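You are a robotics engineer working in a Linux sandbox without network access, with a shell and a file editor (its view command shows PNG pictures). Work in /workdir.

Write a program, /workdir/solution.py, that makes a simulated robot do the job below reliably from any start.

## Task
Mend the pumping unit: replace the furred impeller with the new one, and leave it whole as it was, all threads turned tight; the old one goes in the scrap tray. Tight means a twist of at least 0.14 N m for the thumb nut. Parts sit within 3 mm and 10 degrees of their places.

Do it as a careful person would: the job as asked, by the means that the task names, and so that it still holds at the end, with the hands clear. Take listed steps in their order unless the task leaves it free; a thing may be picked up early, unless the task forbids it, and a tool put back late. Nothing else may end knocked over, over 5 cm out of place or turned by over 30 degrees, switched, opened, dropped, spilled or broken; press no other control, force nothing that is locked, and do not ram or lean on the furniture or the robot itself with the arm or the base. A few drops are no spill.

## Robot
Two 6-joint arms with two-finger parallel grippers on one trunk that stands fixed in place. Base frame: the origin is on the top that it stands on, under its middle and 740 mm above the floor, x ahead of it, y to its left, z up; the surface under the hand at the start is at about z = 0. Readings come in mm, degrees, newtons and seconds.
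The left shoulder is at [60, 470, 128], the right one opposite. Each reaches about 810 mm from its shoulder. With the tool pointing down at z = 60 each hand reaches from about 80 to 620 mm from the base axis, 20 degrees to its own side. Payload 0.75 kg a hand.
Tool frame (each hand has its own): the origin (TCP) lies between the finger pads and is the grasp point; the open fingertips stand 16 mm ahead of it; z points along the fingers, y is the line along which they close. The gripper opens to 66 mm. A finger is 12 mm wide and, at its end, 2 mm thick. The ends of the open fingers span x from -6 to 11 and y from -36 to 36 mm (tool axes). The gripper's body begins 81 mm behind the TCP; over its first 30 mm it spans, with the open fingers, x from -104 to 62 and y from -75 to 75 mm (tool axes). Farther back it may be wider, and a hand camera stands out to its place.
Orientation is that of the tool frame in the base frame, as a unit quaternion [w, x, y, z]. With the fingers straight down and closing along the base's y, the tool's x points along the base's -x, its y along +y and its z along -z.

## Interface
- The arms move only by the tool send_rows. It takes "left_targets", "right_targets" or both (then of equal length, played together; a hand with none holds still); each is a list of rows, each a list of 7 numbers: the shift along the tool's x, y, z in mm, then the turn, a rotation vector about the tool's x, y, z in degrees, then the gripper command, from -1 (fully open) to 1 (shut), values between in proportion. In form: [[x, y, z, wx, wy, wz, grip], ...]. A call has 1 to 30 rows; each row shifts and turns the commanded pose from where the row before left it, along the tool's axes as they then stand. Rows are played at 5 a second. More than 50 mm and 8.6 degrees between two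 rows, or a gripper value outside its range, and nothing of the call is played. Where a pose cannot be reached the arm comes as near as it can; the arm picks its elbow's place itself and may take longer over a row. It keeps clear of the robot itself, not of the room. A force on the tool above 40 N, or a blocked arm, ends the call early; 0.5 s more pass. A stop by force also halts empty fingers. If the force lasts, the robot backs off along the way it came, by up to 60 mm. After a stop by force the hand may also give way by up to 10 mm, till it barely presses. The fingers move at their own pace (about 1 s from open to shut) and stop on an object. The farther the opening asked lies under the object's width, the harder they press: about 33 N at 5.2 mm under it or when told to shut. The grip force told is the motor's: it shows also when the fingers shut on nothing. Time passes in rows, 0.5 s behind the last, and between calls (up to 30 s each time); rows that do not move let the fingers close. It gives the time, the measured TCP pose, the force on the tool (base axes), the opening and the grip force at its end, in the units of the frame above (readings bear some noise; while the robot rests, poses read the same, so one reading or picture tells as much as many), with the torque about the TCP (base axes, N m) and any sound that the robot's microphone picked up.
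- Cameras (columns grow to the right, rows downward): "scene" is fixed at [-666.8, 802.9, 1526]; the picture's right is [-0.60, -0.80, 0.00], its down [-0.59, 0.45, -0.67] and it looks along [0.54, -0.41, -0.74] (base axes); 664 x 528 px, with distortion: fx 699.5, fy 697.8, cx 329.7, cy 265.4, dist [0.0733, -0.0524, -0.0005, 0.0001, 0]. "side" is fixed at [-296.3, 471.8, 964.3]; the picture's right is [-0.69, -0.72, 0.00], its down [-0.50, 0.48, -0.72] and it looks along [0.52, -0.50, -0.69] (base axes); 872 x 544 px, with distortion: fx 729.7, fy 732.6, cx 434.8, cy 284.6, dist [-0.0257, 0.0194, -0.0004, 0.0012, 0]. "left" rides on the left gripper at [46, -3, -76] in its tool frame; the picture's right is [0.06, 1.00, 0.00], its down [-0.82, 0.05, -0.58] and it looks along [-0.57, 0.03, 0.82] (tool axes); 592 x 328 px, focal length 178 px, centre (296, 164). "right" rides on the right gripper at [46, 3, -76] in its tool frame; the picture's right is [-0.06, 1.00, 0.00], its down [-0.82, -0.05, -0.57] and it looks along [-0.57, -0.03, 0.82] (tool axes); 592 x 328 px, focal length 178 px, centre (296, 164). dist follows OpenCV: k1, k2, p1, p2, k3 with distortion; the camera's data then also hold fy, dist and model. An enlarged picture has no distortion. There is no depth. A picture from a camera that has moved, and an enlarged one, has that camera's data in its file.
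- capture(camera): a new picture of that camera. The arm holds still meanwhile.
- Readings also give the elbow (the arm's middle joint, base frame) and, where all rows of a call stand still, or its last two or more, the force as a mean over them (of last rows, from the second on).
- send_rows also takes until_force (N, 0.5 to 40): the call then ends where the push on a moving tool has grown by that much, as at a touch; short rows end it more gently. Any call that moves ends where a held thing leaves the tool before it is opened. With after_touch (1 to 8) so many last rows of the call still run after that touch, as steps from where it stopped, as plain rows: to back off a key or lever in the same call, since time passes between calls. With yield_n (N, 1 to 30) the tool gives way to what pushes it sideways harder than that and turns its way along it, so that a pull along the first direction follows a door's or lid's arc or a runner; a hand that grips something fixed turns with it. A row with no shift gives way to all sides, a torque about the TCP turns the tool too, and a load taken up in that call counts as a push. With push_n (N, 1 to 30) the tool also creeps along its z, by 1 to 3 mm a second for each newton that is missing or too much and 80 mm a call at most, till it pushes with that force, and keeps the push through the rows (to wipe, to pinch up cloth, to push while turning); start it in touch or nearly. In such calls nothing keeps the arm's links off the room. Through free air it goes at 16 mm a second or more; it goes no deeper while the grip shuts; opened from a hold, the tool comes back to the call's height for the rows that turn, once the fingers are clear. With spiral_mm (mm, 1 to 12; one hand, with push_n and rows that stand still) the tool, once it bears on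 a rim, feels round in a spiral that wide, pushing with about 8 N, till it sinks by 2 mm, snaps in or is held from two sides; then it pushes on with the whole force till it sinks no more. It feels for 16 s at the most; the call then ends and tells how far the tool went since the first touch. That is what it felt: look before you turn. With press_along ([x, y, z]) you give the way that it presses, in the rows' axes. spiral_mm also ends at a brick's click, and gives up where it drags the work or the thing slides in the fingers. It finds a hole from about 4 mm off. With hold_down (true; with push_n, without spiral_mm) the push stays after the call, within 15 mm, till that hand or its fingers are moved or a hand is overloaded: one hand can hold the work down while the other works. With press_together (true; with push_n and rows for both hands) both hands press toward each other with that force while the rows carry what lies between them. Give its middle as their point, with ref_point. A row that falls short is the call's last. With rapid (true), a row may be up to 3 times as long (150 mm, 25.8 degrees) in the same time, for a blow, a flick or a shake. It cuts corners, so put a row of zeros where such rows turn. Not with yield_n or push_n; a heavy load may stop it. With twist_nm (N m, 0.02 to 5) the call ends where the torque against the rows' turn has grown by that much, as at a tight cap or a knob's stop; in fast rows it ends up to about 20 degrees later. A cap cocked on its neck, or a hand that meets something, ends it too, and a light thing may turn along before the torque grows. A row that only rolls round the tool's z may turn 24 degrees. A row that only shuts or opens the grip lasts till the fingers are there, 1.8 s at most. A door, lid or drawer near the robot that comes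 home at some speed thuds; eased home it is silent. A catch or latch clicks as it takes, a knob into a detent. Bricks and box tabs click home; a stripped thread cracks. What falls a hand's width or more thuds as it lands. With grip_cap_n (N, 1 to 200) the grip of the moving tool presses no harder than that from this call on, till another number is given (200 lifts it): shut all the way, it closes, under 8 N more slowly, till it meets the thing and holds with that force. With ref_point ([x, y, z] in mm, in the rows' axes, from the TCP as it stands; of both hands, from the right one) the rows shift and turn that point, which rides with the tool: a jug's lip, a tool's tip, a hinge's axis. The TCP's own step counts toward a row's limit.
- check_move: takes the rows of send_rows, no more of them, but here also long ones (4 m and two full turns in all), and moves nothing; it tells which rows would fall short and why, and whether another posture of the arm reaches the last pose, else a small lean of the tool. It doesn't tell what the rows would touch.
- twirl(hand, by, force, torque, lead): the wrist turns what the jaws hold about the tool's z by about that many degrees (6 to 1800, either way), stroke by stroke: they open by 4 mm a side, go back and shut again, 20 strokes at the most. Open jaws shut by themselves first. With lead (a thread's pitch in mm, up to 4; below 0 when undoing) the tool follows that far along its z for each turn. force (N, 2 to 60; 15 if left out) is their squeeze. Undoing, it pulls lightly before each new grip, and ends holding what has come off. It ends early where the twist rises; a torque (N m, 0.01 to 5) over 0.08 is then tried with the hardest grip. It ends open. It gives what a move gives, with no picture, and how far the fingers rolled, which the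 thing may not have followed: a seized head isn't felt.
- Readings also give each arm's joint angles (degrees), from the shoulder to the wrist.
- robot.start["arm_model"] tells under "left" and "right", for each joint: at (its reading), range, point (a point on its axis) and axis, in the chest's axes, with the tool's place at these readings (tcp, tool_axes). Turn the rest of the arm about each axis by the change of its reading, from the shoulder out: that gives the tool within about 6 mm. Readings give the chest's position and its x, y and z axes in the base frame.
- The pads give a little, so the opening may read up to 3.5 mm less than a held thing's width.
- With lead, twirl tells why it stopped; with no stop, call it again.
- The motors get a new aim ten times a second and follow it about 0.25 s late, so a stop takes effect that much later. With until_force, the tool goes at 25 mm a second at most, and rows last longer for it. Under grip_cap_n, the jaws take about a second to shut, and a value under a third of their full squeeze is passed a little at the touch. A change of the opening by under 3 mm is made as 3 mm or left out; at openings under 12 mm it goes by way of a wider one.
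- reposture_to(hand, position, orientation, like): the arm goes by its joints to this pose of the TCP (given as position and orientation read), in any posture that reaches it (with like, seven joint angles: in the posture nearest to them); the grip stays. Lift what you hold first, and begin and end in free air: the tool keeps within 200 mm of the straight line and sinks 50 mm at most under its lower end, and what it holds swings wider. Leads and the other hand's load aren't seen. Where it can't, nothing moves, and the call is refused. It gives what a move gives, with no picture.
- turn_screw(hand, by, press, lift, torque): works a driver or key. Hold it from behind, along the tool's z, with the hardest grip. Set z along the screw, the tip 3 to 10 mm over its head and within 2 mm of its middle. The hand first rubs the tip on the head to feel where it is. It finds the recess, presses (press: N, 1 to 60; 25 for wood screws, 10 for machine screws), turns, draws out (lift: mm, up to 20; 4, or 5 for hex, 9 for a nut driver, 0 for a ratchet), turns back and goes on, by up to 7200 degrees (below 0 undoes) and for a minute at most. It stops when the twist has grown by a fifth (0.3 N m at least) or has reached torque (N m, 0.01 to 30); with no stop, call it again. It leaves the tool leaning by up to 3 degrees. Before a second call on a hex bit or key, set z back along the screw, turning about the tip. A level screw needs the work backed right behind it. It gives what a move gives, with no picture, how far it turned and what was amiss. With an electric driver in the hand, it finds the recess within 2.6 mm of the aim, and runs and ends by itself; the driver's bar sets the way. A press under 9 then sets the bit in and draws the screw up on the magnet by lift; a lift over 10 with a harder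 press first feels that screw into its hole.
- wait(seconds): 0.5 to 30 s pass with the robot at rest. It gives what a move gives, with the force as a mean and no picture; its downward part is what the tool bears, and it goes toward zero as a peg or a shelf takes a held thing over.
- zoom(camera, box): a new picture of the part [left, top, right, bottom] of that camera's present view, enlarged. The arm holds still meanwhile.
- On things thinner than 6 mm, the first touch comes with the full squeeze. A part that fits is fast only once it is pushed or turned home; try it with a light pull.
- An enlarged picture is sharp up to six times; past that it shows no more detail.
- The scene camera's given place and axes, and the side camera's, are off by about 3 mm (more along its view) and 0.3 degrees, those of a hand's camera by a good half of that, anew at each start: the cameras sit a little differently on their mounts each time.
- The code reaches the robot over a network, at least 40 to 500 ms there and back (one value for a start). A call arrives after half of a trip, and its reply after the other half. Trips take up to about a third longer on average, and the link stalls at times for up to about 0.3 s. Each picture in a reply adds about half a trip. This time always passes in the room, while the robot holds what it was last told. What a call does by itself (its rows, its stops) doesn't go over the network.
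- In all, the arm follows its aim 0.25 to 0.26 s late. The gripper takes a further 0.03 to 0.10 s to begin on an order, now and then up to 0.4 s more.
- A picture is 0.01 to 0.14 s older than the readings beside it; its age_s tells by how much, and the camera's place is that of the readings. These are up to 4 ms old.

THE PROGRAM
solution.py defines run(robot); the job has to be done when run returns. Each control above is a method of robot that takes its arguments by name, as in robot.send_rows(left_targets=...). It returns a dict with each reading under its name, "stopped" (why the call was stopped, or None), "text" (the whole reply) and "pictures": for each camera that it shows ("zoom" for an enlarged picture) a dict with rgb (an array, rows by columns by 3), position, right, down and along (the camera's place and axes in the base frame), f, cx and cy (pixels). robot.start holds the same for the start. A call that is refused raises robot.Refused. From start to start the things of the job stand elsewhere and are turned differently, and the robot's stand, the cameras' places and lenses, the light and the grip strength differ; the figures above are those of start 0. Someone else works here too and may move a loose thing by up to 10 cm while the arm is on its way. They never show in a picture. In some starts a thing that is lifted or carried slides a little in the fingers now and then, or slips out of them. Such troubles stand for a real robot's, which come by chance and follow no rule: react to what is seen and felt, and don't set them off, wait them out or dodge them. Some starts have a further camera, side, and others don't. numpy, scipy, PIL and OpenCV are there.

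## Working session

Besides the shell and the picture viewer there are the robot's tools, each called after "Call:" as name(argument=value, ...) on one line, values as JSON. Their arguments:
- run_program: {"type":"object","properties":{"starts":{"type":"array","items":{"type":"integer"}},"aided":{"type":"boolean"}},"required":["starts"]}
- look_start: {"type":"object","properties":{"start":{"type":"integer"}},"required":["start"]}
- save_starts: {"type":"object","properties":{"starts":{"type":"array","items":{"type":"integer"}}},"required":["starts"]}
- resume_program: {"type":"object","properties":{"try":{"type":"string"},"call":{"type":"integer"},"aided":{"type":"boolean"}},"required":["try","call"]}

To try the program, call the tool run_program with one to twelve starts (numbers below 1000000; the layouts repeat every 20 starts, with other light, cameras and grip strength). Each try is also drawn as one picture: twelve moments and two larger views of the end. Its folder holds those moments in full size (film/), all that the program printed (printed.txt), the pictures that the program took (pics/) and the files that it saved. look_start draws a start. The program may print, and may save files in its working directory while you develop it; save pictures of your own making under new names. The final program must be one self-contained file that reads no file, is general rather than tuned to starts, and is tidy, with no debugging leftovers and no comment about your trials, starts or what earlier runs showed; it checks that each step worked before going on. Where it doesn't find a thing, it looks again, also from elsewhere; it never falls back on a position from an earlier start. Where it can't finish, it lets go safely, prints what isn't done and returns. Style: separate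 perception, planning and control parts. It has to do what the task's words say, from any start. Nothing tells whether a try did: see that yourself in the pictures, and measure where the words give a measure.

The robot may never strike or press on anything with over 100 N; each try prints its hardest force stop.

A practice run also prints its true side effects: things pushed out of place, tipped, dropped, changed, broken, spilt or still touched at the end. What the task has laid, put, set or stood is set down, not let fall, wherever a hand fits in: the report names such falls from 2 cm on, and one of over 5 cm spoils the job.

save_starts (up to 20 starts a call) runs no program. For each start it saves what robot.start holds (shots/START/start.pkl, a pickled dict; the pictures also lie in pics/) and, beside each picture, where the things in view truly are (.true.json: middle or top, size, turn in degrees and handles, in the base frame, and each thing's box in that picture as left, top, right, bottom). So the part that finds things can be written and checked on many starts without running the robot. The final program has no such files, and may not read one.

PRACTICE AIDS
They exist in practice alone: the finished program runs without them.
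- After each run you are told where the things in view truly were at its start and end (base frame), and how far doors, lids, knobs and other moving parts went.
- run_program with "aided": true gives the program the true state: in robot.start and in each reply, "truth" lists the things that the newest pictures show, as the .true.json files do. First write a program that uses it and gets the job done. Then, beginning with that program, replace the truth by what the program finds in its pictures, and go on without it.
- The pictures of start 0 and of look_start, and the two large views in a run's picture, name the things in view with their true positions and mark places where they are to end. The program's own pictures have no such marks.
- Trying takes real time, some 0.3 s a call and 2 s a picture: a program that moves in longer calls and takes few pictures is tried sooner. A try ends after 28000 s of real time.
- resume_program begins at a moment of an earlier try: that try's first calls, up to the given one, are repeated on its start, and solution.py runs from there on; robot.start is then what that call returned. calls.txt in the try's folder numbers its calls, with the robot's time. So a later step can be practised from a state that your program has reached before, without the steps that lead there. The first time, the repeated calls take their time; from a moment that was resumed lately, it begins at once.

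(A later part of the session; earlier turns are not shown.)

View /workdir/pics/m.png

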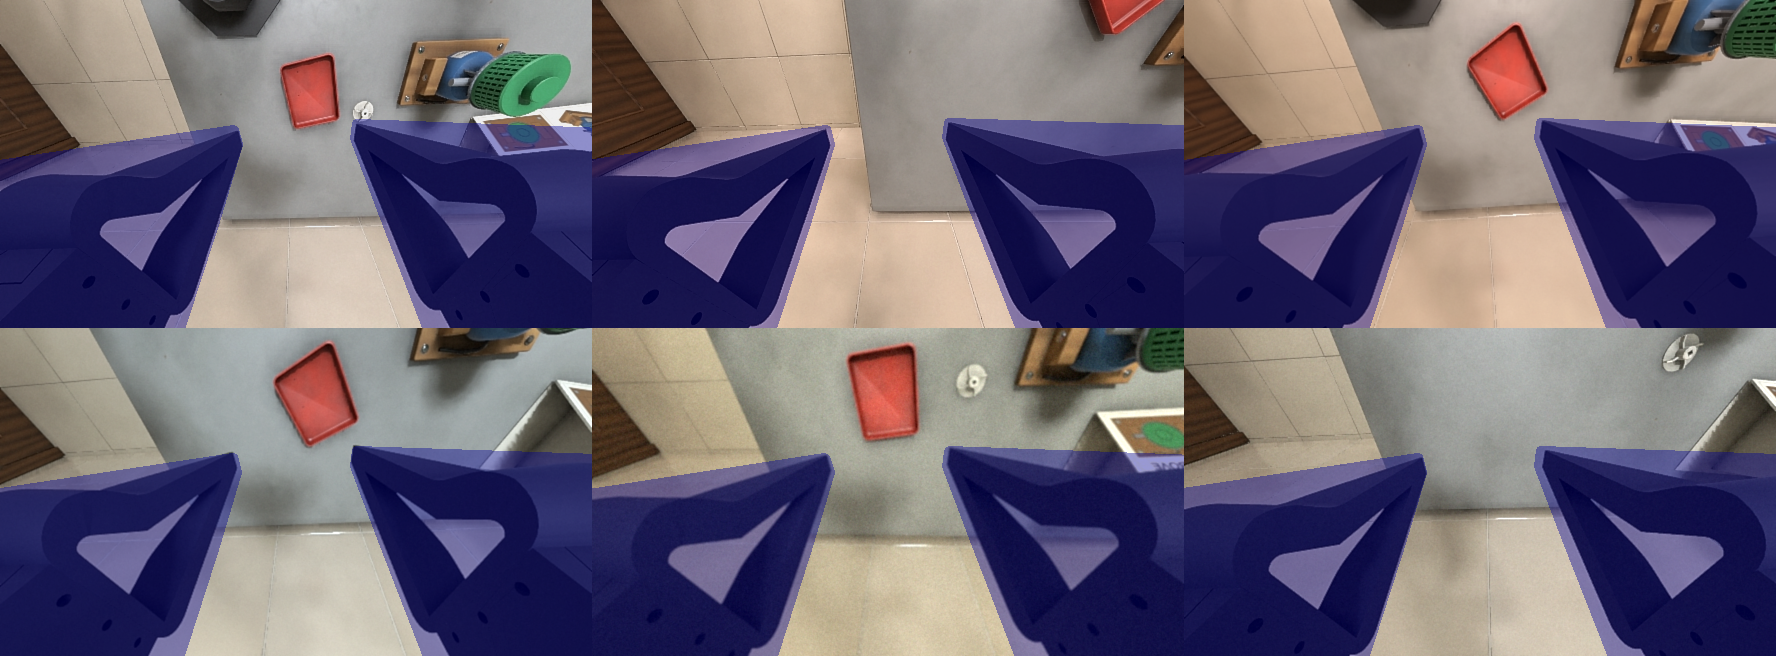

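```bash
cd /workdir; ls; ls src dev; wc -l src/* dev/*.py; cat src/a_geometry.py
```

```text
dev
pics
runs
shots
solution.py
src
start0
dev:
arm0.py
base.py
e1.py
e10.py
e11.py
e12.py
e13.py
e14.py
e15.py
e16.py
e17.py
e18.py
e19.py
e2.py
e20.py
e21.py
e22.py
e23.py
e3.py
e4.py
e5.py
e6.py
e7.py
e8.py
e9.py
gm.py
kin0.py
kin1.py
kin2.py
layouts.py
lib.py
mont.py
plot.py
pnp0.py
seen.pkl
src_old
t0.py
t1.py
t2.py
t3.py
t4.py
t5.py
t6.py
t7.py
t8.py
t_fing.py
tri.py

src:
a_geometry.py
b_edges.py
c_models.py
d_finding.py
  187 src/a_geometry.py
  278 src/b_edges.py
  157 src/c_models.py
  106 src/d_finding.py
   50 dev/arm0.py
  182 dev/base.py
   16 dev/e1.py
   22 dev/e10.py
   18 dev/e11.py
   28 dev/e12.py
   14 dev/e13.py
   10 dev/e14.py
    5 dev/e15.py
   13 dev/e16.py
   20 dev/e17.py
   18 dev/e18.py
    7 dev/e19.py
    6 dev/e2.py
   21 dev/e20.py
   13 dev/e21.py
   10 dev/e22.py
   19 dev/e23.py
   25 dev/e3.py
   20 dev/e4.py
   14 dev/e5.py
    7 dev/e6.py
   22 dev/e7.py
   19 dev/e8.py
   11 dev/e9.py
   42 dev/gm.py
   39 dev/kin0.py
   24 dev/kin1.py
   23 dev/kin2.py
    9 dev/layouts.py
   73 dev/lib.py
   13 dev/mont.py
   19 dev/plot.py
   22 dev/pnp0.py
    8 dev/t0.py
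   28 dev/t1.py
   34 dev/t2.py
   32 dev/t3.py
   35 dev/t4.py
   10 dev/t5.py
    9 dev/t6.py
   19 dev/t7.py
   18 dev/t8.py
   20 dev/t_fing.py
   19 dev/tri.py
 1814 total
"""Replaces the furred impeller of the pumping unit.

The arm nearer to the pump takes off the strainer, the inlet cover, the thumb nut and the old
impeller, and builds the pump up again with the new impeller. The other arm fetches and carries
what lies too far away. The hands' cameras measure the pump, the parts and the arms' own errors.
"""

import copy
import itertools
from dataclasses import dataclass
from functools import partial
from typing import Callable

import cv2
import numpy as np
from scipy import ndimage
from scipy.optimize import least_squares
from scipy.spatial.transform import Rotation


# ----------------------------------------------------------------------------
# Geometry (mm, degrees, newtons; a pose is a 4 x 4 matrix)
# ----------------------------------------------------------------------------

UP = np.array([0.0, 0.0, 1.0])


def rotation(vector):
    return cv2.Rodrigues(np.radians(np.asarray(vector, float)))[0]


def rotation_vector(matrix):
    return Rotation.from_matrix(matrix[:3, :3]).as_rotvec(degrees=True)


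def make_pose(position=(0, 0, 0), matrix=None):
    pose = np.eye(4)
    pose[:3, 3] = position
    if matrix is not None:
        pose[:3, :3] = matrix
    return pose


def pose_from_axes(position, axes):
    return make_pose(position, Rotation.from_matrix(np.array(axes, float).T).as_matrix())


def upright(position, yaw=0.0):
    return make_pose(position, rotation(UP * yaw))


def pointing_down(position, yaw=0.0):
    return make_pose(position, rotation(UP * yaw) @ np.diag([-1.0, 1.0, -1.0]))


def shifted(pose, shift):
    return make_pose(pose[:3, 3] + shift, pose[:3, :3])


def turned(pose, vector):
    """The pose turned about its own origin by a rotation vector in base axes."""
    return make_pose(pose[:3, 3], rotation(vector) @ pose[:3, :3])


def nudged(pose, change, pivot=0.0):
    """The pose shifted along its own axes, and turned about its point at the height `pivot`."""
    turn = rotation(change[3:])
    return pose @ make_pose(np.add(change[:3], pivot * (UP - turn[:, 2])), turn)


def inverse(pose):
    return make_pose(-pose[:3, :3].T @ pose[:3, 3], pose[:3, :3].T)


def transform(pose, points):
    return np.asarray(points, float) @ pose[:3, :3].T + pose[:3, 3]


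def difference(goal, pose):
    """Shift and turn, in base axes, that take pose to goal."""
    return np.r_[goal[:3, 3] - pose[:3, 3], rotation_vector(goal[:3, :3] @ pose[:3, :3].T)]


def yaw_of(pose):
    """Yaw of an upright part or of a tool that points down."""
    return np.degrees(np.arctan2(-pose[0, 1], pose[1, 1]))


def tilt_of(pose):
    return np.degrees(np.arccos(min(1.0, abs(pose[2, 2]))))


def wrap(angle, period=360.0):
    return (angle + period / 2) % period - period / 2


def heading(angle):
    return np.array([np.cos(np.radians(angle)), np.sin(np.radians(angle)), 0.0])


def bearing(start, end):
    return np.degrees(np.arctan2(end[1] - start[1], end[0] - start[0]))


def level_distance(points, point):
    return np.linalg.norm(np.asarray(points)[..., :2] - point[:2], axis=-1)


def steps_within(span, step):
    return np.arange(-int(span / step), int(span / step) + 1) * step


def level_grid(xs, ys):
    return np.stack(np.meshgrid(xs, ys, [0.0], indexing="ij"), -1)[:, :, 0]


class Kinematics:
    """One arm: waist, shoulder, elbow, forearm roll, wrist pitch, wrist roll."""

    JOINTS = [0, 1, 3, 4, 5, 6]

    def __init__(self, model, chest):
        self.zero = np.array(model["at"], float)[self.JOINTS]
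        self.range = np.array(model["range"], float)[self.JOINTS]
        self.points = transform(chest, model["point"])[self.JOINTS]
        axes = np.array(model["axis"], float)[self.JOINTS] @ chest[:3, :3].T
        self.axes = axes / np.linalg.norm(axes, axis=1)[:, None]
        self.tool = chest @ pose_from_axes(model["tcp"], model["tool_axes"])
        self.shoulder, elbow, wrist = self.points[[1, 2, 4]]
        self.hand_length = np.linalg.norm(self.tool[:3, 3] - wrist)
        self.stretch = np.linalg.norm(elbow - self.shoulder) + np.linalg.norm(wrist - elbow)

    def corrected(self, shift, offsets=0.0):
        """The same arm, standing elsewhere by `shift`, with joints that read less by `offsets`."""
        other = copy.copy(self)
        other.zero, other.tool = self.zero - offsets, shifted(self.tool, shift)
        other.points, other.shoulder = self.points + shift, self.shoulder + shift
        return other

    def chain(self, joints):
        """The tool's pose, and a point on each joint's axis and its direction."""
        link, points, axes = np.eye(4), [], []
        for point, axis, angle in zip(self.points, self.axes, joints - self.zero):
            points.append(transform(link, point))
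            axes.append(link[:3, :3] @ axis)
            turn = rotation(axis * angle)
            link = link @ make_pose(point - turn @ point, turn)
        return link @ self.tool, np.array(points), np.array(axes)

    def forward(self, joints):
        return self.chain(joints)[0]

    def jacobian(self, joints):
        """Tool shift (mm) and turn (degrees) for each degree of each joint."""
        pose, points, axes = self.chain(joints)
        return np.vstack([np.radians(np.cross(axes, pose[:3, 3] - points).T), axes.T])

    def solve(self, pose, seed):
        joints = np.array(seed, float)
        for _ in range(40):
            error = difference(pose, self.forward(joints))
            if np.abs(error).max() < 1e-3:
                break
            step = np.linalg.lstsq(self.jacobian(joints), error, rcond=1e-6)[0]
            joints += step / max(1.0, np.abs(step[:5]).max() / 20)
        return joints

    def wrist(self, pose):
        return pose[:3, 3] - pose[:3, 2] * self.hand_length

    def spare_reach(self, pose):
        return self.stretch - np.linalg.norm(self.wrist(pose) - self.shoulder)

    def outward_yaw(self, point):
        """The tool's yaw above this point with the wrist not rolled."""
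        return bearing(self.shoulder, point)

    def within_reach(self, pose, spare=7.0):
        """The pose, with the tool leaning outward if it is too far away otherwise."""
        outward = (pose[:3, 3] - self.shoulder) * [1, 1, 0]
        axis = np.cross(outward, UP) / np.linalg.norm(outward)
        for _ in range(90):
            missing = spare - self.spare_reach(pose)
            if missing < 0.05:
                break
            pose = turned(pose, axis * min(1.0, missing / 3.5))
        return pose
```

```bash
cd /workdir; cat src/b_edges.py
```

```text
# ----------------------------------------------------------------------------
# Perception: pictures, and models fitted to the edges in them
# ----------------------------------------------------------------------------

LIGHT, WARM, GREEN = np.eye(3)


def camera_pose(picture):
    return pose_from_axes(picture["position"], [picture["right"], picture["down"], picture["along"]])


class View:
    """A picture, white-balanced on the grey table, with the pose of its camera."""

    def __init__(self, picture, pose=None):
        self.pose = camera_pose(picture) if pose is None else pose
        self.focal = np.array([picture["f"], picture.get("fy", picture["f"])], float)
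        self.centre = np.array([picture["cx"], picture["cy"]], float) - 0.5
        self.lens = picture.get("dist")
        self.raw = picture["rgb"]
        self.size = np.array(self.raw.shape[1::-1])
        self.blocked = np.zeros(self.raw.shape[:2], np.uint8)
        rgb = cv2.GaussianBlur(self.raw.astype(np.float32), (0, 0), 0.7) + 2
        red, green, blue = cv2.split(rgb / self.grey_of(rgb))
        self.layers = cv2.merge([(red + green + blue) / 3, red - blue, green - (red + blue) / 2])

    @staticmethod
    def grey_of(rgb):
        pixels = rgb[::3, ::3].reshape(-1, 3)
        level = pixels.mean(1)
        tint = np.log(pixels / level[:, None])
        grey = np.zeros(3)
        for spread in (0.3, 0.2, 0.1):
            near = np.abs(tint - grey).max(1) < spread
            if near.sum() < 50:
                break
            near &= level >= np.percentile(level[near], 90) * 0.55
            grey = np.median(tint[near], axis=0)
        return np.exp(grey).astype(np.float32)

    @property
    def eye(self):
        return self.pose[:3, 3]

    def project(self, points):
        local = (np.asarray(points, float) - self.eye) @ self.pose[:3, :3]
        flat = local[..., :2] / np.maximum(local[..., 2:], 1e-3)
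        if self.lens is not None:
            k1, k2, p1, p2, k3 = self.lens
            x, y = np.moveaxis(np.clip(flat, -1.2, 1.2), -1, 0)
            r2 = x * x + y * y
            gain = 1 + k1 * r2 + k2 * r2**2 + k3 * r2**3
            flat = np.stack([x * gain + 2 * p1 * x * y + p2 * (r2 + 2 * x * x),
                             y * gain + p1 * (r2 + 2 * y * y) + 2 * p2 * x * y], -1)
        return flat * self.focal + self.centre

    def sample(self, pixels):
        """The layers at a 2-D array of pixels; NaN where the picture doesn't show them."""
        grid = np.clip(pixels, -9, 9999).astype(np.float32)
        values = cv2.remap(self.layers, grid, None, cv2.INTER_LINEAR, borderMode=cv2.BORDER_REPLICATE)
        blocked = cv2.remap(self.blocked, grid, None, cv2.INTER_NEAREST, borderValue=1)
        values[blocked > 0] = np.nan
        return values

    def shades(self, points):
        """Log brightness and the two tints at a 2-D array of points in the room."""
        values = self.sample(self.project(points))
        light = values[..., :1] + 10
        return np.concatenate([np.log(light), values[..., 1:] / light], -1)

    def box_around(self, points, margin):
        """The part of the picture to enlarge for these points, with a margin in mm."""
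        pixels = self.project(points)
        room = margin * self.focal[0] / np.linalg.norm(points - self.eye, axis=1).min()
        half = np.maximum(np.ptp(pixels, axis=0) / 2 + room, self.size / 12)
        half = np.minimum(half, self.size / 2)
        middle = np.clip((pixels.min(0) + pixels.max(0)) / 2, half, self.size - half)
        return [int(value) for value in (*(middle - half), *(middle + half))]

    def block(self, points, margin=0.0):
        """Marks the convex hull of these points as hidden."""
        hull = cv2.convexHull(np.clip(self.project(points), -9999, 9999).astype(np.int32))
        cv2.fillConvexPoly(self.blocked, hull, 1)
        cv2.polylines(self.blocked, [hull], True, 1, max(1, int(2 * margin * self.focal[0])))


class Edges:
    """Points on a model's edges. Seen from above, the inner side is left of `along`.

    `layer` names what is higher on the inner side; with `either`, it may also be lower.
    """

    def __init__(self, points, along, layer, either=False):
        self.points = np.asarray(points, float)
        self.along = np.broadcast_to(along, self.points.shape)
        self.layer = np.broadcast_to(layer, self.points.shape)
        self.either = np.broadcast_to(either, len(self.points))

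    def __len__(self):
        return len(self.points)

    def __getitem__(self, keep):
        return Edges(self.points[keep], self.along[keep], self.layer[keep], self.either[keep])

    def __add__(self, other):
        fields = ("points", "along", "layer", "either")
        return Edges(*(np.concatenate([getattr(self, f), getattr(other, f)]) for f in fields))

    def sight_radius(self, eye, height):
        """How far from the z axis each line of sight passes this height; 0 if it ends above it."""
        share = (height - eye[2]) / (self.points[:, 2] - eye[2])
        crossing = eye[:2] + (self.points[:, :2] - eye[:2]) * share[:, None]
        return np.where(share < 1, np.linalg.norm(crossing, axis=1), 0.0)

    def behind(self, eye, *discs):
        """Without the points that these discs (radius, height) about the z axis hide."""
        hidden = [(self.points[:, 2] < height) & (self.sight_radius(eye, height) < radius) for radius, height in discs]
        return self[~np.any(hidden, axis=0)]

    def through(self, eye, radius, height):
        """Without the points that lie under this round opening and aren't seen through it."""
        return self[self.sight_radius(eye, height) < radius]


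def joined(edges):
    return sum(edges[1:], edges[0])


def circle(radius, height, layer, count=48, centre=(0, 0), either=False):
    angles = np.arange(count) * 2 * np.pi / count
    cos, sin, zero = np.cos(angles), np.sin(angles), np.zeros(count)
    points = np.c_[centre[0] + radius * cos, centre[1] + radius * sin, zero + height]
    return Edges(points, np.c_[-sin, cos, zero], layer, either)


def line(start, end, layer, count=12, either=False):
    start, end = np.array(start, float), np.array(end, float)
    points = start + (end - start) * ((np.arange(count) + 0.5) / count)[:, None]
    return Edges(points, (end - start) / np.linalg.norm(end - start), layer, either)


def facing(edges, eye):
    """For the points of an upright wall: by what sine it faces the eye."""
    sight = eye - edges.points
    return np.sum(np.cross(edges.along, UP) * sight, 1) / np.linalg.norm(sight, axis=1)


def cylinder(radius, bottom, top, eye, layer, count=48, either=False):
    """The outline of an upright cylinder: its foot where its wall is seen, else its top."""
    edges = circle(radius, top, layer, count, either=either)
    edges.points[facing(edges, eye) > 0, 2] = bottom
    return edges


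def rectangle(half_x, half_y, height, layer, inset, spacing):
    corners = np.array([[1, -1], [1, 1], [-1, 1], [-1, -1]]) * [half_x, half_y]
    sides = []
    for start, end in zip(corners, np.roll(corners, -1, 0)):
        length = np.linalg.norm(end - start)
        cut = (end - start) / length * inset
        sides.append(line([*(start + cut), height], [*(end - cut), height], layer, int(length / spacing)))
    return joined(sides)


def edges_in(view, model, pose):
    """A model is a function of the eye's place in its frame that gives the edges to be seen."""
    return model(transform(inverse(pose), view.eye))


def match_edges(view, pose, edges, reach):
    """Seeks each edge within `reach` mm of where the pose puts it.

    Returns the places found, the edges' normals in the picture, and their contrast.
    """
    points = transform(pose, edges.points)
    pixels = view.project(points)
    along = view.project(points + edges.along @ pose[:3, :3].T * 0.1) - pixels
    normals = np.c_[-along[:, 1], along[:, 0]] / (np.linalg.norm(along, axis=1)[:, None] + 1e-9)
    spans = np.maximum(2.0, reach * view.focal[0] / np.linalg.norm(points - view.eye, axis=1))
    widest = int(np.ceil(spans.max()))
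    steps = np.arange(-widest - 3, widest + 4)
    values = view.sample(pixels[:, None] + normals[:, None] * steps[:, None])
    profile = np.einsum("nsk,nk->ns", values, edges.layer)
    light = values[..., 0]
    slope = (profile[:, :-4] + profile[:, 1:-3] - profile[:, 3:-1] - profile[:, 4:])
    slope /= light[:, :-4] + light[:, 4:] + 20
    slope = np.nan_to_num(np.where(edges.either[:, None], np.abs(slope), slope), nan=np.inf)
    before, here, after = slope[:, :-2], slope[:, 1:-1], slope[:, 2:]
    offsets = steps[3:-3]
    peak = np.isfinite(here) & (here >= before) & (here > after) & (np.abs(offsets) <= spans[:, None])
    score = np.where(peak, np.sqrt(np.clip(here, 0, 1)), 0) * np.exp(-((offsets / spans[:, None]) ** 2))
    pick = np.arange(len(edges)), score.argmax(1)
    found = score[pick] > 0
    before, here, after = (np.where(found, side[pick], fill) for side, fill in ((before, 0), (here, 1), (after, 0)))
    offset = offsets[pick[1]] + 0.5 * (before - after) / (before - 2 * here + after)
    shown = np.isfinite(light[:, widest + 3])
    contrast = np.where(shown, np.where(found, here, 0), np.nan)
    return pixels + normals * offset[:, None], normals, contrast


@dataclass
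class Fit:
    """A model's pose as fitted; `share` is the part of its edges in view that were found."""

    pose: np.ndarray
    share: float = 0.0
    count: int = 0

    @property
    def good(self):
        return self.share >= 0.55 and self.count >= 20


def fit_model(view, model, guess, slack, reaches, pivot=0.0, faint=0.03):
    """Fits a model, seeking its edges within each of `reaches` in turn.

    `slack` tells how far the guess may be off along and about its axes, at the height `pivot`.
    """
    moved, slack = np.zeros(6), np.asarray(slack, float)
    pose_at = partial(nudged, guess, pivot=pivot)
    for reach in reaches:
        edges = edges_in(view, model, pose_at(moved))
        if len(edges) < 8:
            return Fit(guess)
        places, normals, contrast = match_edges(view, pose_at(moved), edges, reach)
        shown = np.isfinite(contrast).sum()
        found = np.nan_to_num(contrast) > faint
        if found.sum() < 8:
            return Fit(guess)
        points, places, normals = edges.points[found], places[found], normals[found]
        trust = np.minimum(1.0, contrast[found] / (4 * faint))
        per_mm = view.focal[0] / np.linalg.norm(transform(guess, points) - view.eye, axis=1)
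        scatter = np.maximum(0.5, 0.2 * reach * per_mm)

        def misses(change):
            return np.sum((view.project(transform(pose_at(change), points)) - places) * normals, 1) / scatter

        for _ in range(5):
            miss = misses(moved)
            slopes = np.array([misses(moved + step) - miss for step in np.eye(6) * 0.01]).T / 0.01
            weights = trust / (1 + miss**2) ** 2
            curvature = slopes.T @ (slopes * weights[:, None]) + np.diag(slack**-2)
            moved = moved - np.linalg.solve(curvature, slopes.T @ (weights * miss) + moved / slack**2)
    count = int((np.abs(misses(moved) * scatter) < np.maximum(1.2, 0.3 * per_mm)).sum())
    return Fit(pose_at(moved), count / shown, count)


def pose_scores(view, edges, poses, reach):
    """How well each pose parts the inner side of these level edges from the outer, up to 1."""
    inward = np.cross(UP, edges.along) * reach
    probes = np.concatenate([edges.points + inward * share for share in (1, 0.4, -0.4, -1)])
    scores = []
    for some in np.array_split(np.asarray(poses), len(poses) // 2000 + 1):
        points = probes @ some[:, :3, :3].transpose(0, 2, 1) + some[:, None, :3, 3]
        shades = view.shades(points).reshape(len(some), 4, len(edges), 3)
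        steps = np.einsum("psnk,nk->psn", shades[:, :2] - shades[:, :1:-1], edges.layer) / 0.3
        steps = np.where(edges.either, np.abs(steps) / 2, steps)
        scores.append(np.nan_to_num(np.clip(steps, -1, 1), nan=0.15).mean((1, 2)))
    return np.concatenate(scores)


def best_poses(view, model, guess, changes, reach, pivot=0.0, count=1):
    """Of these changes to the guess, the ones that suit the picture best."""
    edges = edges_in(view, model, guess)
    poses = [nudged(guess, change, pivot) for change in changes]
    scores = pose_scores(view, edges[:: len(edges) // 80 + 1], poses, reach)
    return [poses[index] for index in np.argsort(-scores)[:count]]


def measure(view, model, guess, slack, reach, pivot=0.0):
    """Searches round the guess in steps of about `reach` mm, and fits the model there."""
    shifts = itertools.product(*(steps_within(2 * span, reach * gain) for span, gain in zip(slack, (0.8, 0.8, 2.0))))
    starts = best_poses(view, model, guess, [(*shift, 0, 0, 0) for shift in shifts], reach, count=3)
    reaches = np.geomspace(1.5 * reach, 0.7, 4)
    fits = [fit_model(view, model, start, slack, reaches, pivot) for start in (guess, *starts)]
    return max(fits, key=lambda fit: fit.count * fit.share)
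```

```bash
cd /workdir; cat src/c_models.py src/d_finding.py
```

```text
# ----------------------------------------------------------------------------
# Perception: the shapes of the fingers, the pump and the loose things
# ----------------------------------------------------------------------------

FINGERTIP = 16.0
FULL_OPENING = 66.0
PUMP_TOP = 170.0
RIM_HEIGHT = 158.3


def finger_corners(opening, side):
    """A finger's outline as its camera sees it, from the far edge round to the near one."""
    far, near, outer = np.array([[-2.0, 0, FINGERTIP], [7.85, 0, FINGERTIP], [7.95, 1, FINGERTIP]])
    corners = np.array([far + [-17.6, 4.4, -40], far, near, outer, outer + [10, 8, -40]])
    return (corners + [0, opening / 2, 0]) * [1, side, 1]


def finger_bulk(opening, side):
    root = np.array([[-25, 3, -70], [-25, 90, -70], [24, 60, -40], [22, 15, -35]])
    return np.vstack([finger_corners(opening, side), (root + [0, opening / 2, 0]) * [1, side, 1]])


def finger_edges(opening, eye):
    edges = []
    for side in (1, -1):
        far_root, far, near, outer, root = finger_corners(opening, side)
        spans = [(far + (far_root - far) * 0.4, far), (far, near), (outer, outer + (root - outer) * 0.5)]
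        edges += [line(*span[::-side], -LIGHT, 14) for span in spans]
    return joined(edges)


def raised(model, height, eye):
    edges = model(eye - UP * height)
    edges.points[:, 2] += height
    return edges


def board_edges(eye):
    outline = rectangle(65.25, 95.0, 17.7, WARM, 8, 5)
    outline.points[facing(outline, eye) > 0, 2] = 7.0
    bolts = [circle(6.6, 20.1, -WARM, 10, (x, y)) for x in (-50.25, 50.25) for y in (-82.2, 82.2)]
    return joined([outline, *bolts]).behind(eye, (38, 162), (49, 134), (53, 95), (53, 55))


def whole_pump_edges(eye):
    return board_edges(eye).behind(eye, (45, 188)) + raised(strainer_edges, 134, eye)


def open_pump_edges(eye):
    flange = cylinder(46.15, 131.2, 134, eye, -WARM, 60).behind(eye, (38, 158), (38, 149), (38, 140))
    mouth, chamfer = circle(32, RIM_HEIGHT, -LIGHT, 60), circle(31, RIM_HEIGHT - 1, -LIGHT, 60)
    rim = circle(36.05, RIM_HEIGHT, LIGHT, 60, either=True)
    return joined([board_edges(eye), flange, rim, mouth[facing(mouth, eye) > 0], chamfer[facing(chamfer, eye) < 0]])


def strainer_edges(eye):
    plate = circle(42.4, 54, GREEN, 72)
    return plate[facing(plate, eye) < -0.05] + circle(16.6, 68.7, LIGHT, 24, either=True)


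def cover_edges(eye):
    flange = cylinder(36, 4.4, 8.4, eye, -LIGHT, 72).behind(eye, (22, 24))
    return flange + circle(21.1, 24.5, LIGHT, 24, either=True) + circle(15.9, 24.5, LIGHT, 24, either=True)


def nut_edges(eye):
    top = circle(11.2, 12.3, WARM, 72)
    return top[facing(top, eye) < 0.15] + circle(2.6, 12.3, LIGHT, 12, either=True)


def impeller_edges(colour, eye):
    disc = cylinder(26, 0, 3.2, eye, colour, 72).behind(eye, (10, 20))
    return disc + circle(9, 20.1, LIGHT, 24, either=True)


def square_hole_edges(eye):
    return rectangle(3.6, 3.6, 20.1, -LIGHT, 0.9, 0.9)


def tray_edges(eye):
    return rectangle(60, 75, 24, -GREEN, 15, 5)


@dataclass(eq=False)
class Thing:
    """A loose thing. Its frame lies in the middle of its underside."""

    name: str
    model: Callable
    colour: np.ndarray  # the layer in which it stands out from the table
    radius: float
    rim: float  # the height at which it is that wide
    height: float
    pose: np.ndarray = None

    @property
    def place(self):
        return self.pose[:3, 3]

    def bulk(self):
        return np.vstack([circle(self.radius, z, LIGHT, 16).points for z in (0, self.height)])

    def slabs(self):
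        """The room that it takes: half length, half width, rounding and height."""
        return [(0, 0, self.radius, self.height)]


@dataclass(eq=False)
class Tray(Thing):
    floor: float = 4.0

    def slabs(self):
        return [(60, 75, 0, self.height)]

    def holds(self, part):
        inside = transform(inverse(self.pose), part.place)
        return np.all(np.abs(inside) < [60 - part.radius / 2, 75 - part.radius / 2, 15])


@dataclass(eq=False)
class Part(Thing):
    """A part of the pump. Heights on the pump are those of its underside."""

    width: float = 0.0  # where it is gripped
    tips: float = 0.0  # the fingertips' height on it
    ahead: float = 3.0  # where its axis lies along the tool's x
    seat: float = 0.0  # at home
    entry: float = 0.0  # it gets this far without a push if it is in line
    mouth: float = 0.0  # it stops here if it isn't
    keyed: bool = False

    @property
    def gape(self):
        return self.width + 13

    def grasp(self, yaw, lean=0.0, pose=None):
        """The tool's pose that grips the part, leaning about the line on which the fingers close."""
        height = self.tips + 6 * abs(np.sin(np.radians(lean)))
        tips = pointing_down(transform(self.pose if pose is None else pose, UP * height), yaw)
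        return tips @ make_pose(matrix=rotation([0, lean, 0])) @ make_pose([-self.ahead, 0, -FINGERTIP])


def make_things():
    def impeller(name, colour):
        return Part(name, partial(impeller_edges, colour), colour, 26, 3, 20.1,
                    width=17.3, tips=13.3, seat=142, entry=157, mouth=173, keyed=True)

    strainer = Part("strainer", strainer_edges, GREEN, 43, 45, 68.7,
                    width=33, tips=57.5, seat=134, entry=145, mouth=163)
    cover = Part("inlet cover", cover_edges, -LIGHT, 36, 7, 24.5,
                 width=41.3, tips=12, seat=154, entry=158, mouth=159)
    nut = Part("thumb nut", nut_edges, WARM, 11, 9, 12.3,
               width=20.7, tips=2.5, ahead=0, seat=162.4, entry=167.5, mouth=173)
    tray = Tray("scrap tray", tray_edges, -GREEN, 68, 20, 25)
    return strainer, cover, nut, impeller("furred impeller", WARM), impeller("new impeller", LIGHT), tray


# ----------------------------------------------------------------------------
# Perception: finding and measuring things
# ----------------------------------------------------------------------------

TABLE_XS, TABLE_YS = (0.0, 560.0), (-520.0, 520.0)


def table_places(step):
    return level_grid(np.arange(*TABLE_XS, step), np.arange(*TABLE_YS, step))


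def likely_places(views, thing, places, count=1, least=0.45):
    """Those of the places at which the views best show a round patch like the thing."""
    outline = circle(thing.radius, thing.rim, thing.colour, 16)
    poses = np.tile(np.eye(4), (len(places), 1, 1))
    poses[:, :3, 3] = places
    scores = np.array([pose_scores(view, outline, poses, 0.36 * thing.radius) for view in views])
    merit = np.where(scores.max(0) > least, (np.maximum(scores, 0) ** 2).sum(0), 0)
    found = []
    while len(found) < count and merit.max() > 0:
        found.append(places[merit.argmax()])
        merit[level_distance(places, found[-1]) < thing.radius] = 0
    return found


def measure_pump(view, guess, turn=6.0):
    """The whole pump, in a picture whose camera may be some degrees off."""
    plate = 188.0
    top = measure(view, partial(raised, strainer_edges, 134), guess, [12, 12, 6, 0.5, 0.5, 0.1], 5, plate).pose
    turns = itertools.product(steps_within(8, 1.6), steps_within(8, 1.6), steps_within(turn, min(6, turn / 2)))
    starts = best_poses(view, whole_pump_edges, top, [(0, 0, 0, *turn) for turn in turns], 7, plate, 3)
    fits = [fit_model(view, whole_pump_edges, start, [8, 8, 6, 4, 4, 4], [7, 4, 2, 1], plate) for start in starts]
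    return max(fits, key=lambda fit: fit.count * fit.share)


def find_pump(view, strainer):
    """The pump's pose from any picture that shows it well, or None."""
    places = table_places(10).reshape(-1, 3) + UP * strainer.seat
    for place in likely_places([view], strainer, places, count=2):
        fit = measure_pump(view, upright(place - UP * strainer.seat), turn=90)
        if fit.share > 0.7 and fit.count > 70:
            ray = transform(fit.pose, UP * PUMP_TOP) - view.eye
            top = view.eye + ray * (PUMP_TOP - view.eye[2]) / ray[2]
            return upright(top - UP * PUMP_TOP, wrap(yaw_of(fit.pose), 180))
    return None


def measure_part(view, part, guess, shift, tilt, model=None):
    """A part near the guess. Only a square hole shows how it is turned."""
    slack = [*shift, *tilt, 0.01]
    return measure(view, model or part.model, guess, slack, 2.0, part.height / 2)


def measure_key(view, part, fit):
    """The fit of a keyed part again, with its square hole."""
    changes = itertools.product(steps_within(1, 0.5), steps_within(1, 0.5), [0], [0], [0], steps_within(45, 5))
    start = best_poses(view, square_hole_edges, fit.pose, changes, 1.0, part.height)[0]
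    start = nudged(fit.pose, [0, 0, 0, 0, 0, yaw_of(inverse(fit.pose) @ start)])

    def model(eye):
        return part.model(eye) + square_hole_edges(eye)

    keyed = fit_model(view, model, start, [1, 1, 1, 1, 1, 5], [1.2, 0.8, 0.6], part.height / 2)
    contrast = match_edges(view, keyed.pose, square_hole_edges(None), 0.6)[2]
    return keyed if np.mean(np.nan_to_num(contrast) > 0.03) > 0.6 else Fit(fit.pose)


def measure_tray(view, tray, guess):
    changes = itertools.product(steps_within(24, 8), steps_within(24, 8), [0], [0], [0], steps_within(90, 10))
    starts = best_poses(view, tray.model, guess, changes, 10, count=3)
    fits = [fit_model(view, tray.model, start, [10, 10, 2, 0.3, 0.3, 8], [10, 6, 4, 2]) for start in starts]
    return max(fits, key=lambda fit: fit.count * fit.share)


def bare_table(views, places):
    """Which of a 2-D array of places some view shows as bare table."""
    bare = np.zeros(places.shape[:2], bool)
    for view in views:
        shades = view.shades(places)
        grey = (np.abs(shades[..., 1]) < 0.13) & (np.abs(shades[..., 2]) < 0.06)
        if grey.sum() > 200:
            light = shades[..., 0] - np.median(shades[..., 0][grey])
            bare |= ndimage.binary_opening(grey & (light > -0.45) & (light < 0.25), np.ones((3, 3)))
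    return bare


def calibrated(kinematics, sightings, pump):
    """The arm's model, corrected so that the pump lies where the hand's camera saw it.

    A sighting is the joints' readings and the pump's pose in the tool frame.
    """
    lift = make_pose(UP * PUMP_TOP)
    usual = np.array([6, 6, 6, 1, 0.7, 0.7, 2, 2, 3])

    def misses(errors):
        arm = kinematics.corrected(errors[:3], errors[3:])
        rows = [errors / usual]
        for joints, seen in sightings:
            doubt = np.linalg.norm((seen @ lift)[:3, 3]) / 200 + 0.3
            rows.append(difference(arm.forward(joints) @ seen @ lift, pump @ lift) / np.repeat([doubt, 0.2], 3))
        return np.concatenate(rows)

    errors = least_squares(misses, np.zeros(9), diff_step=1e-3, method="lm").x
    return kinematics.corrected(errors[:3], errors[3:])
```

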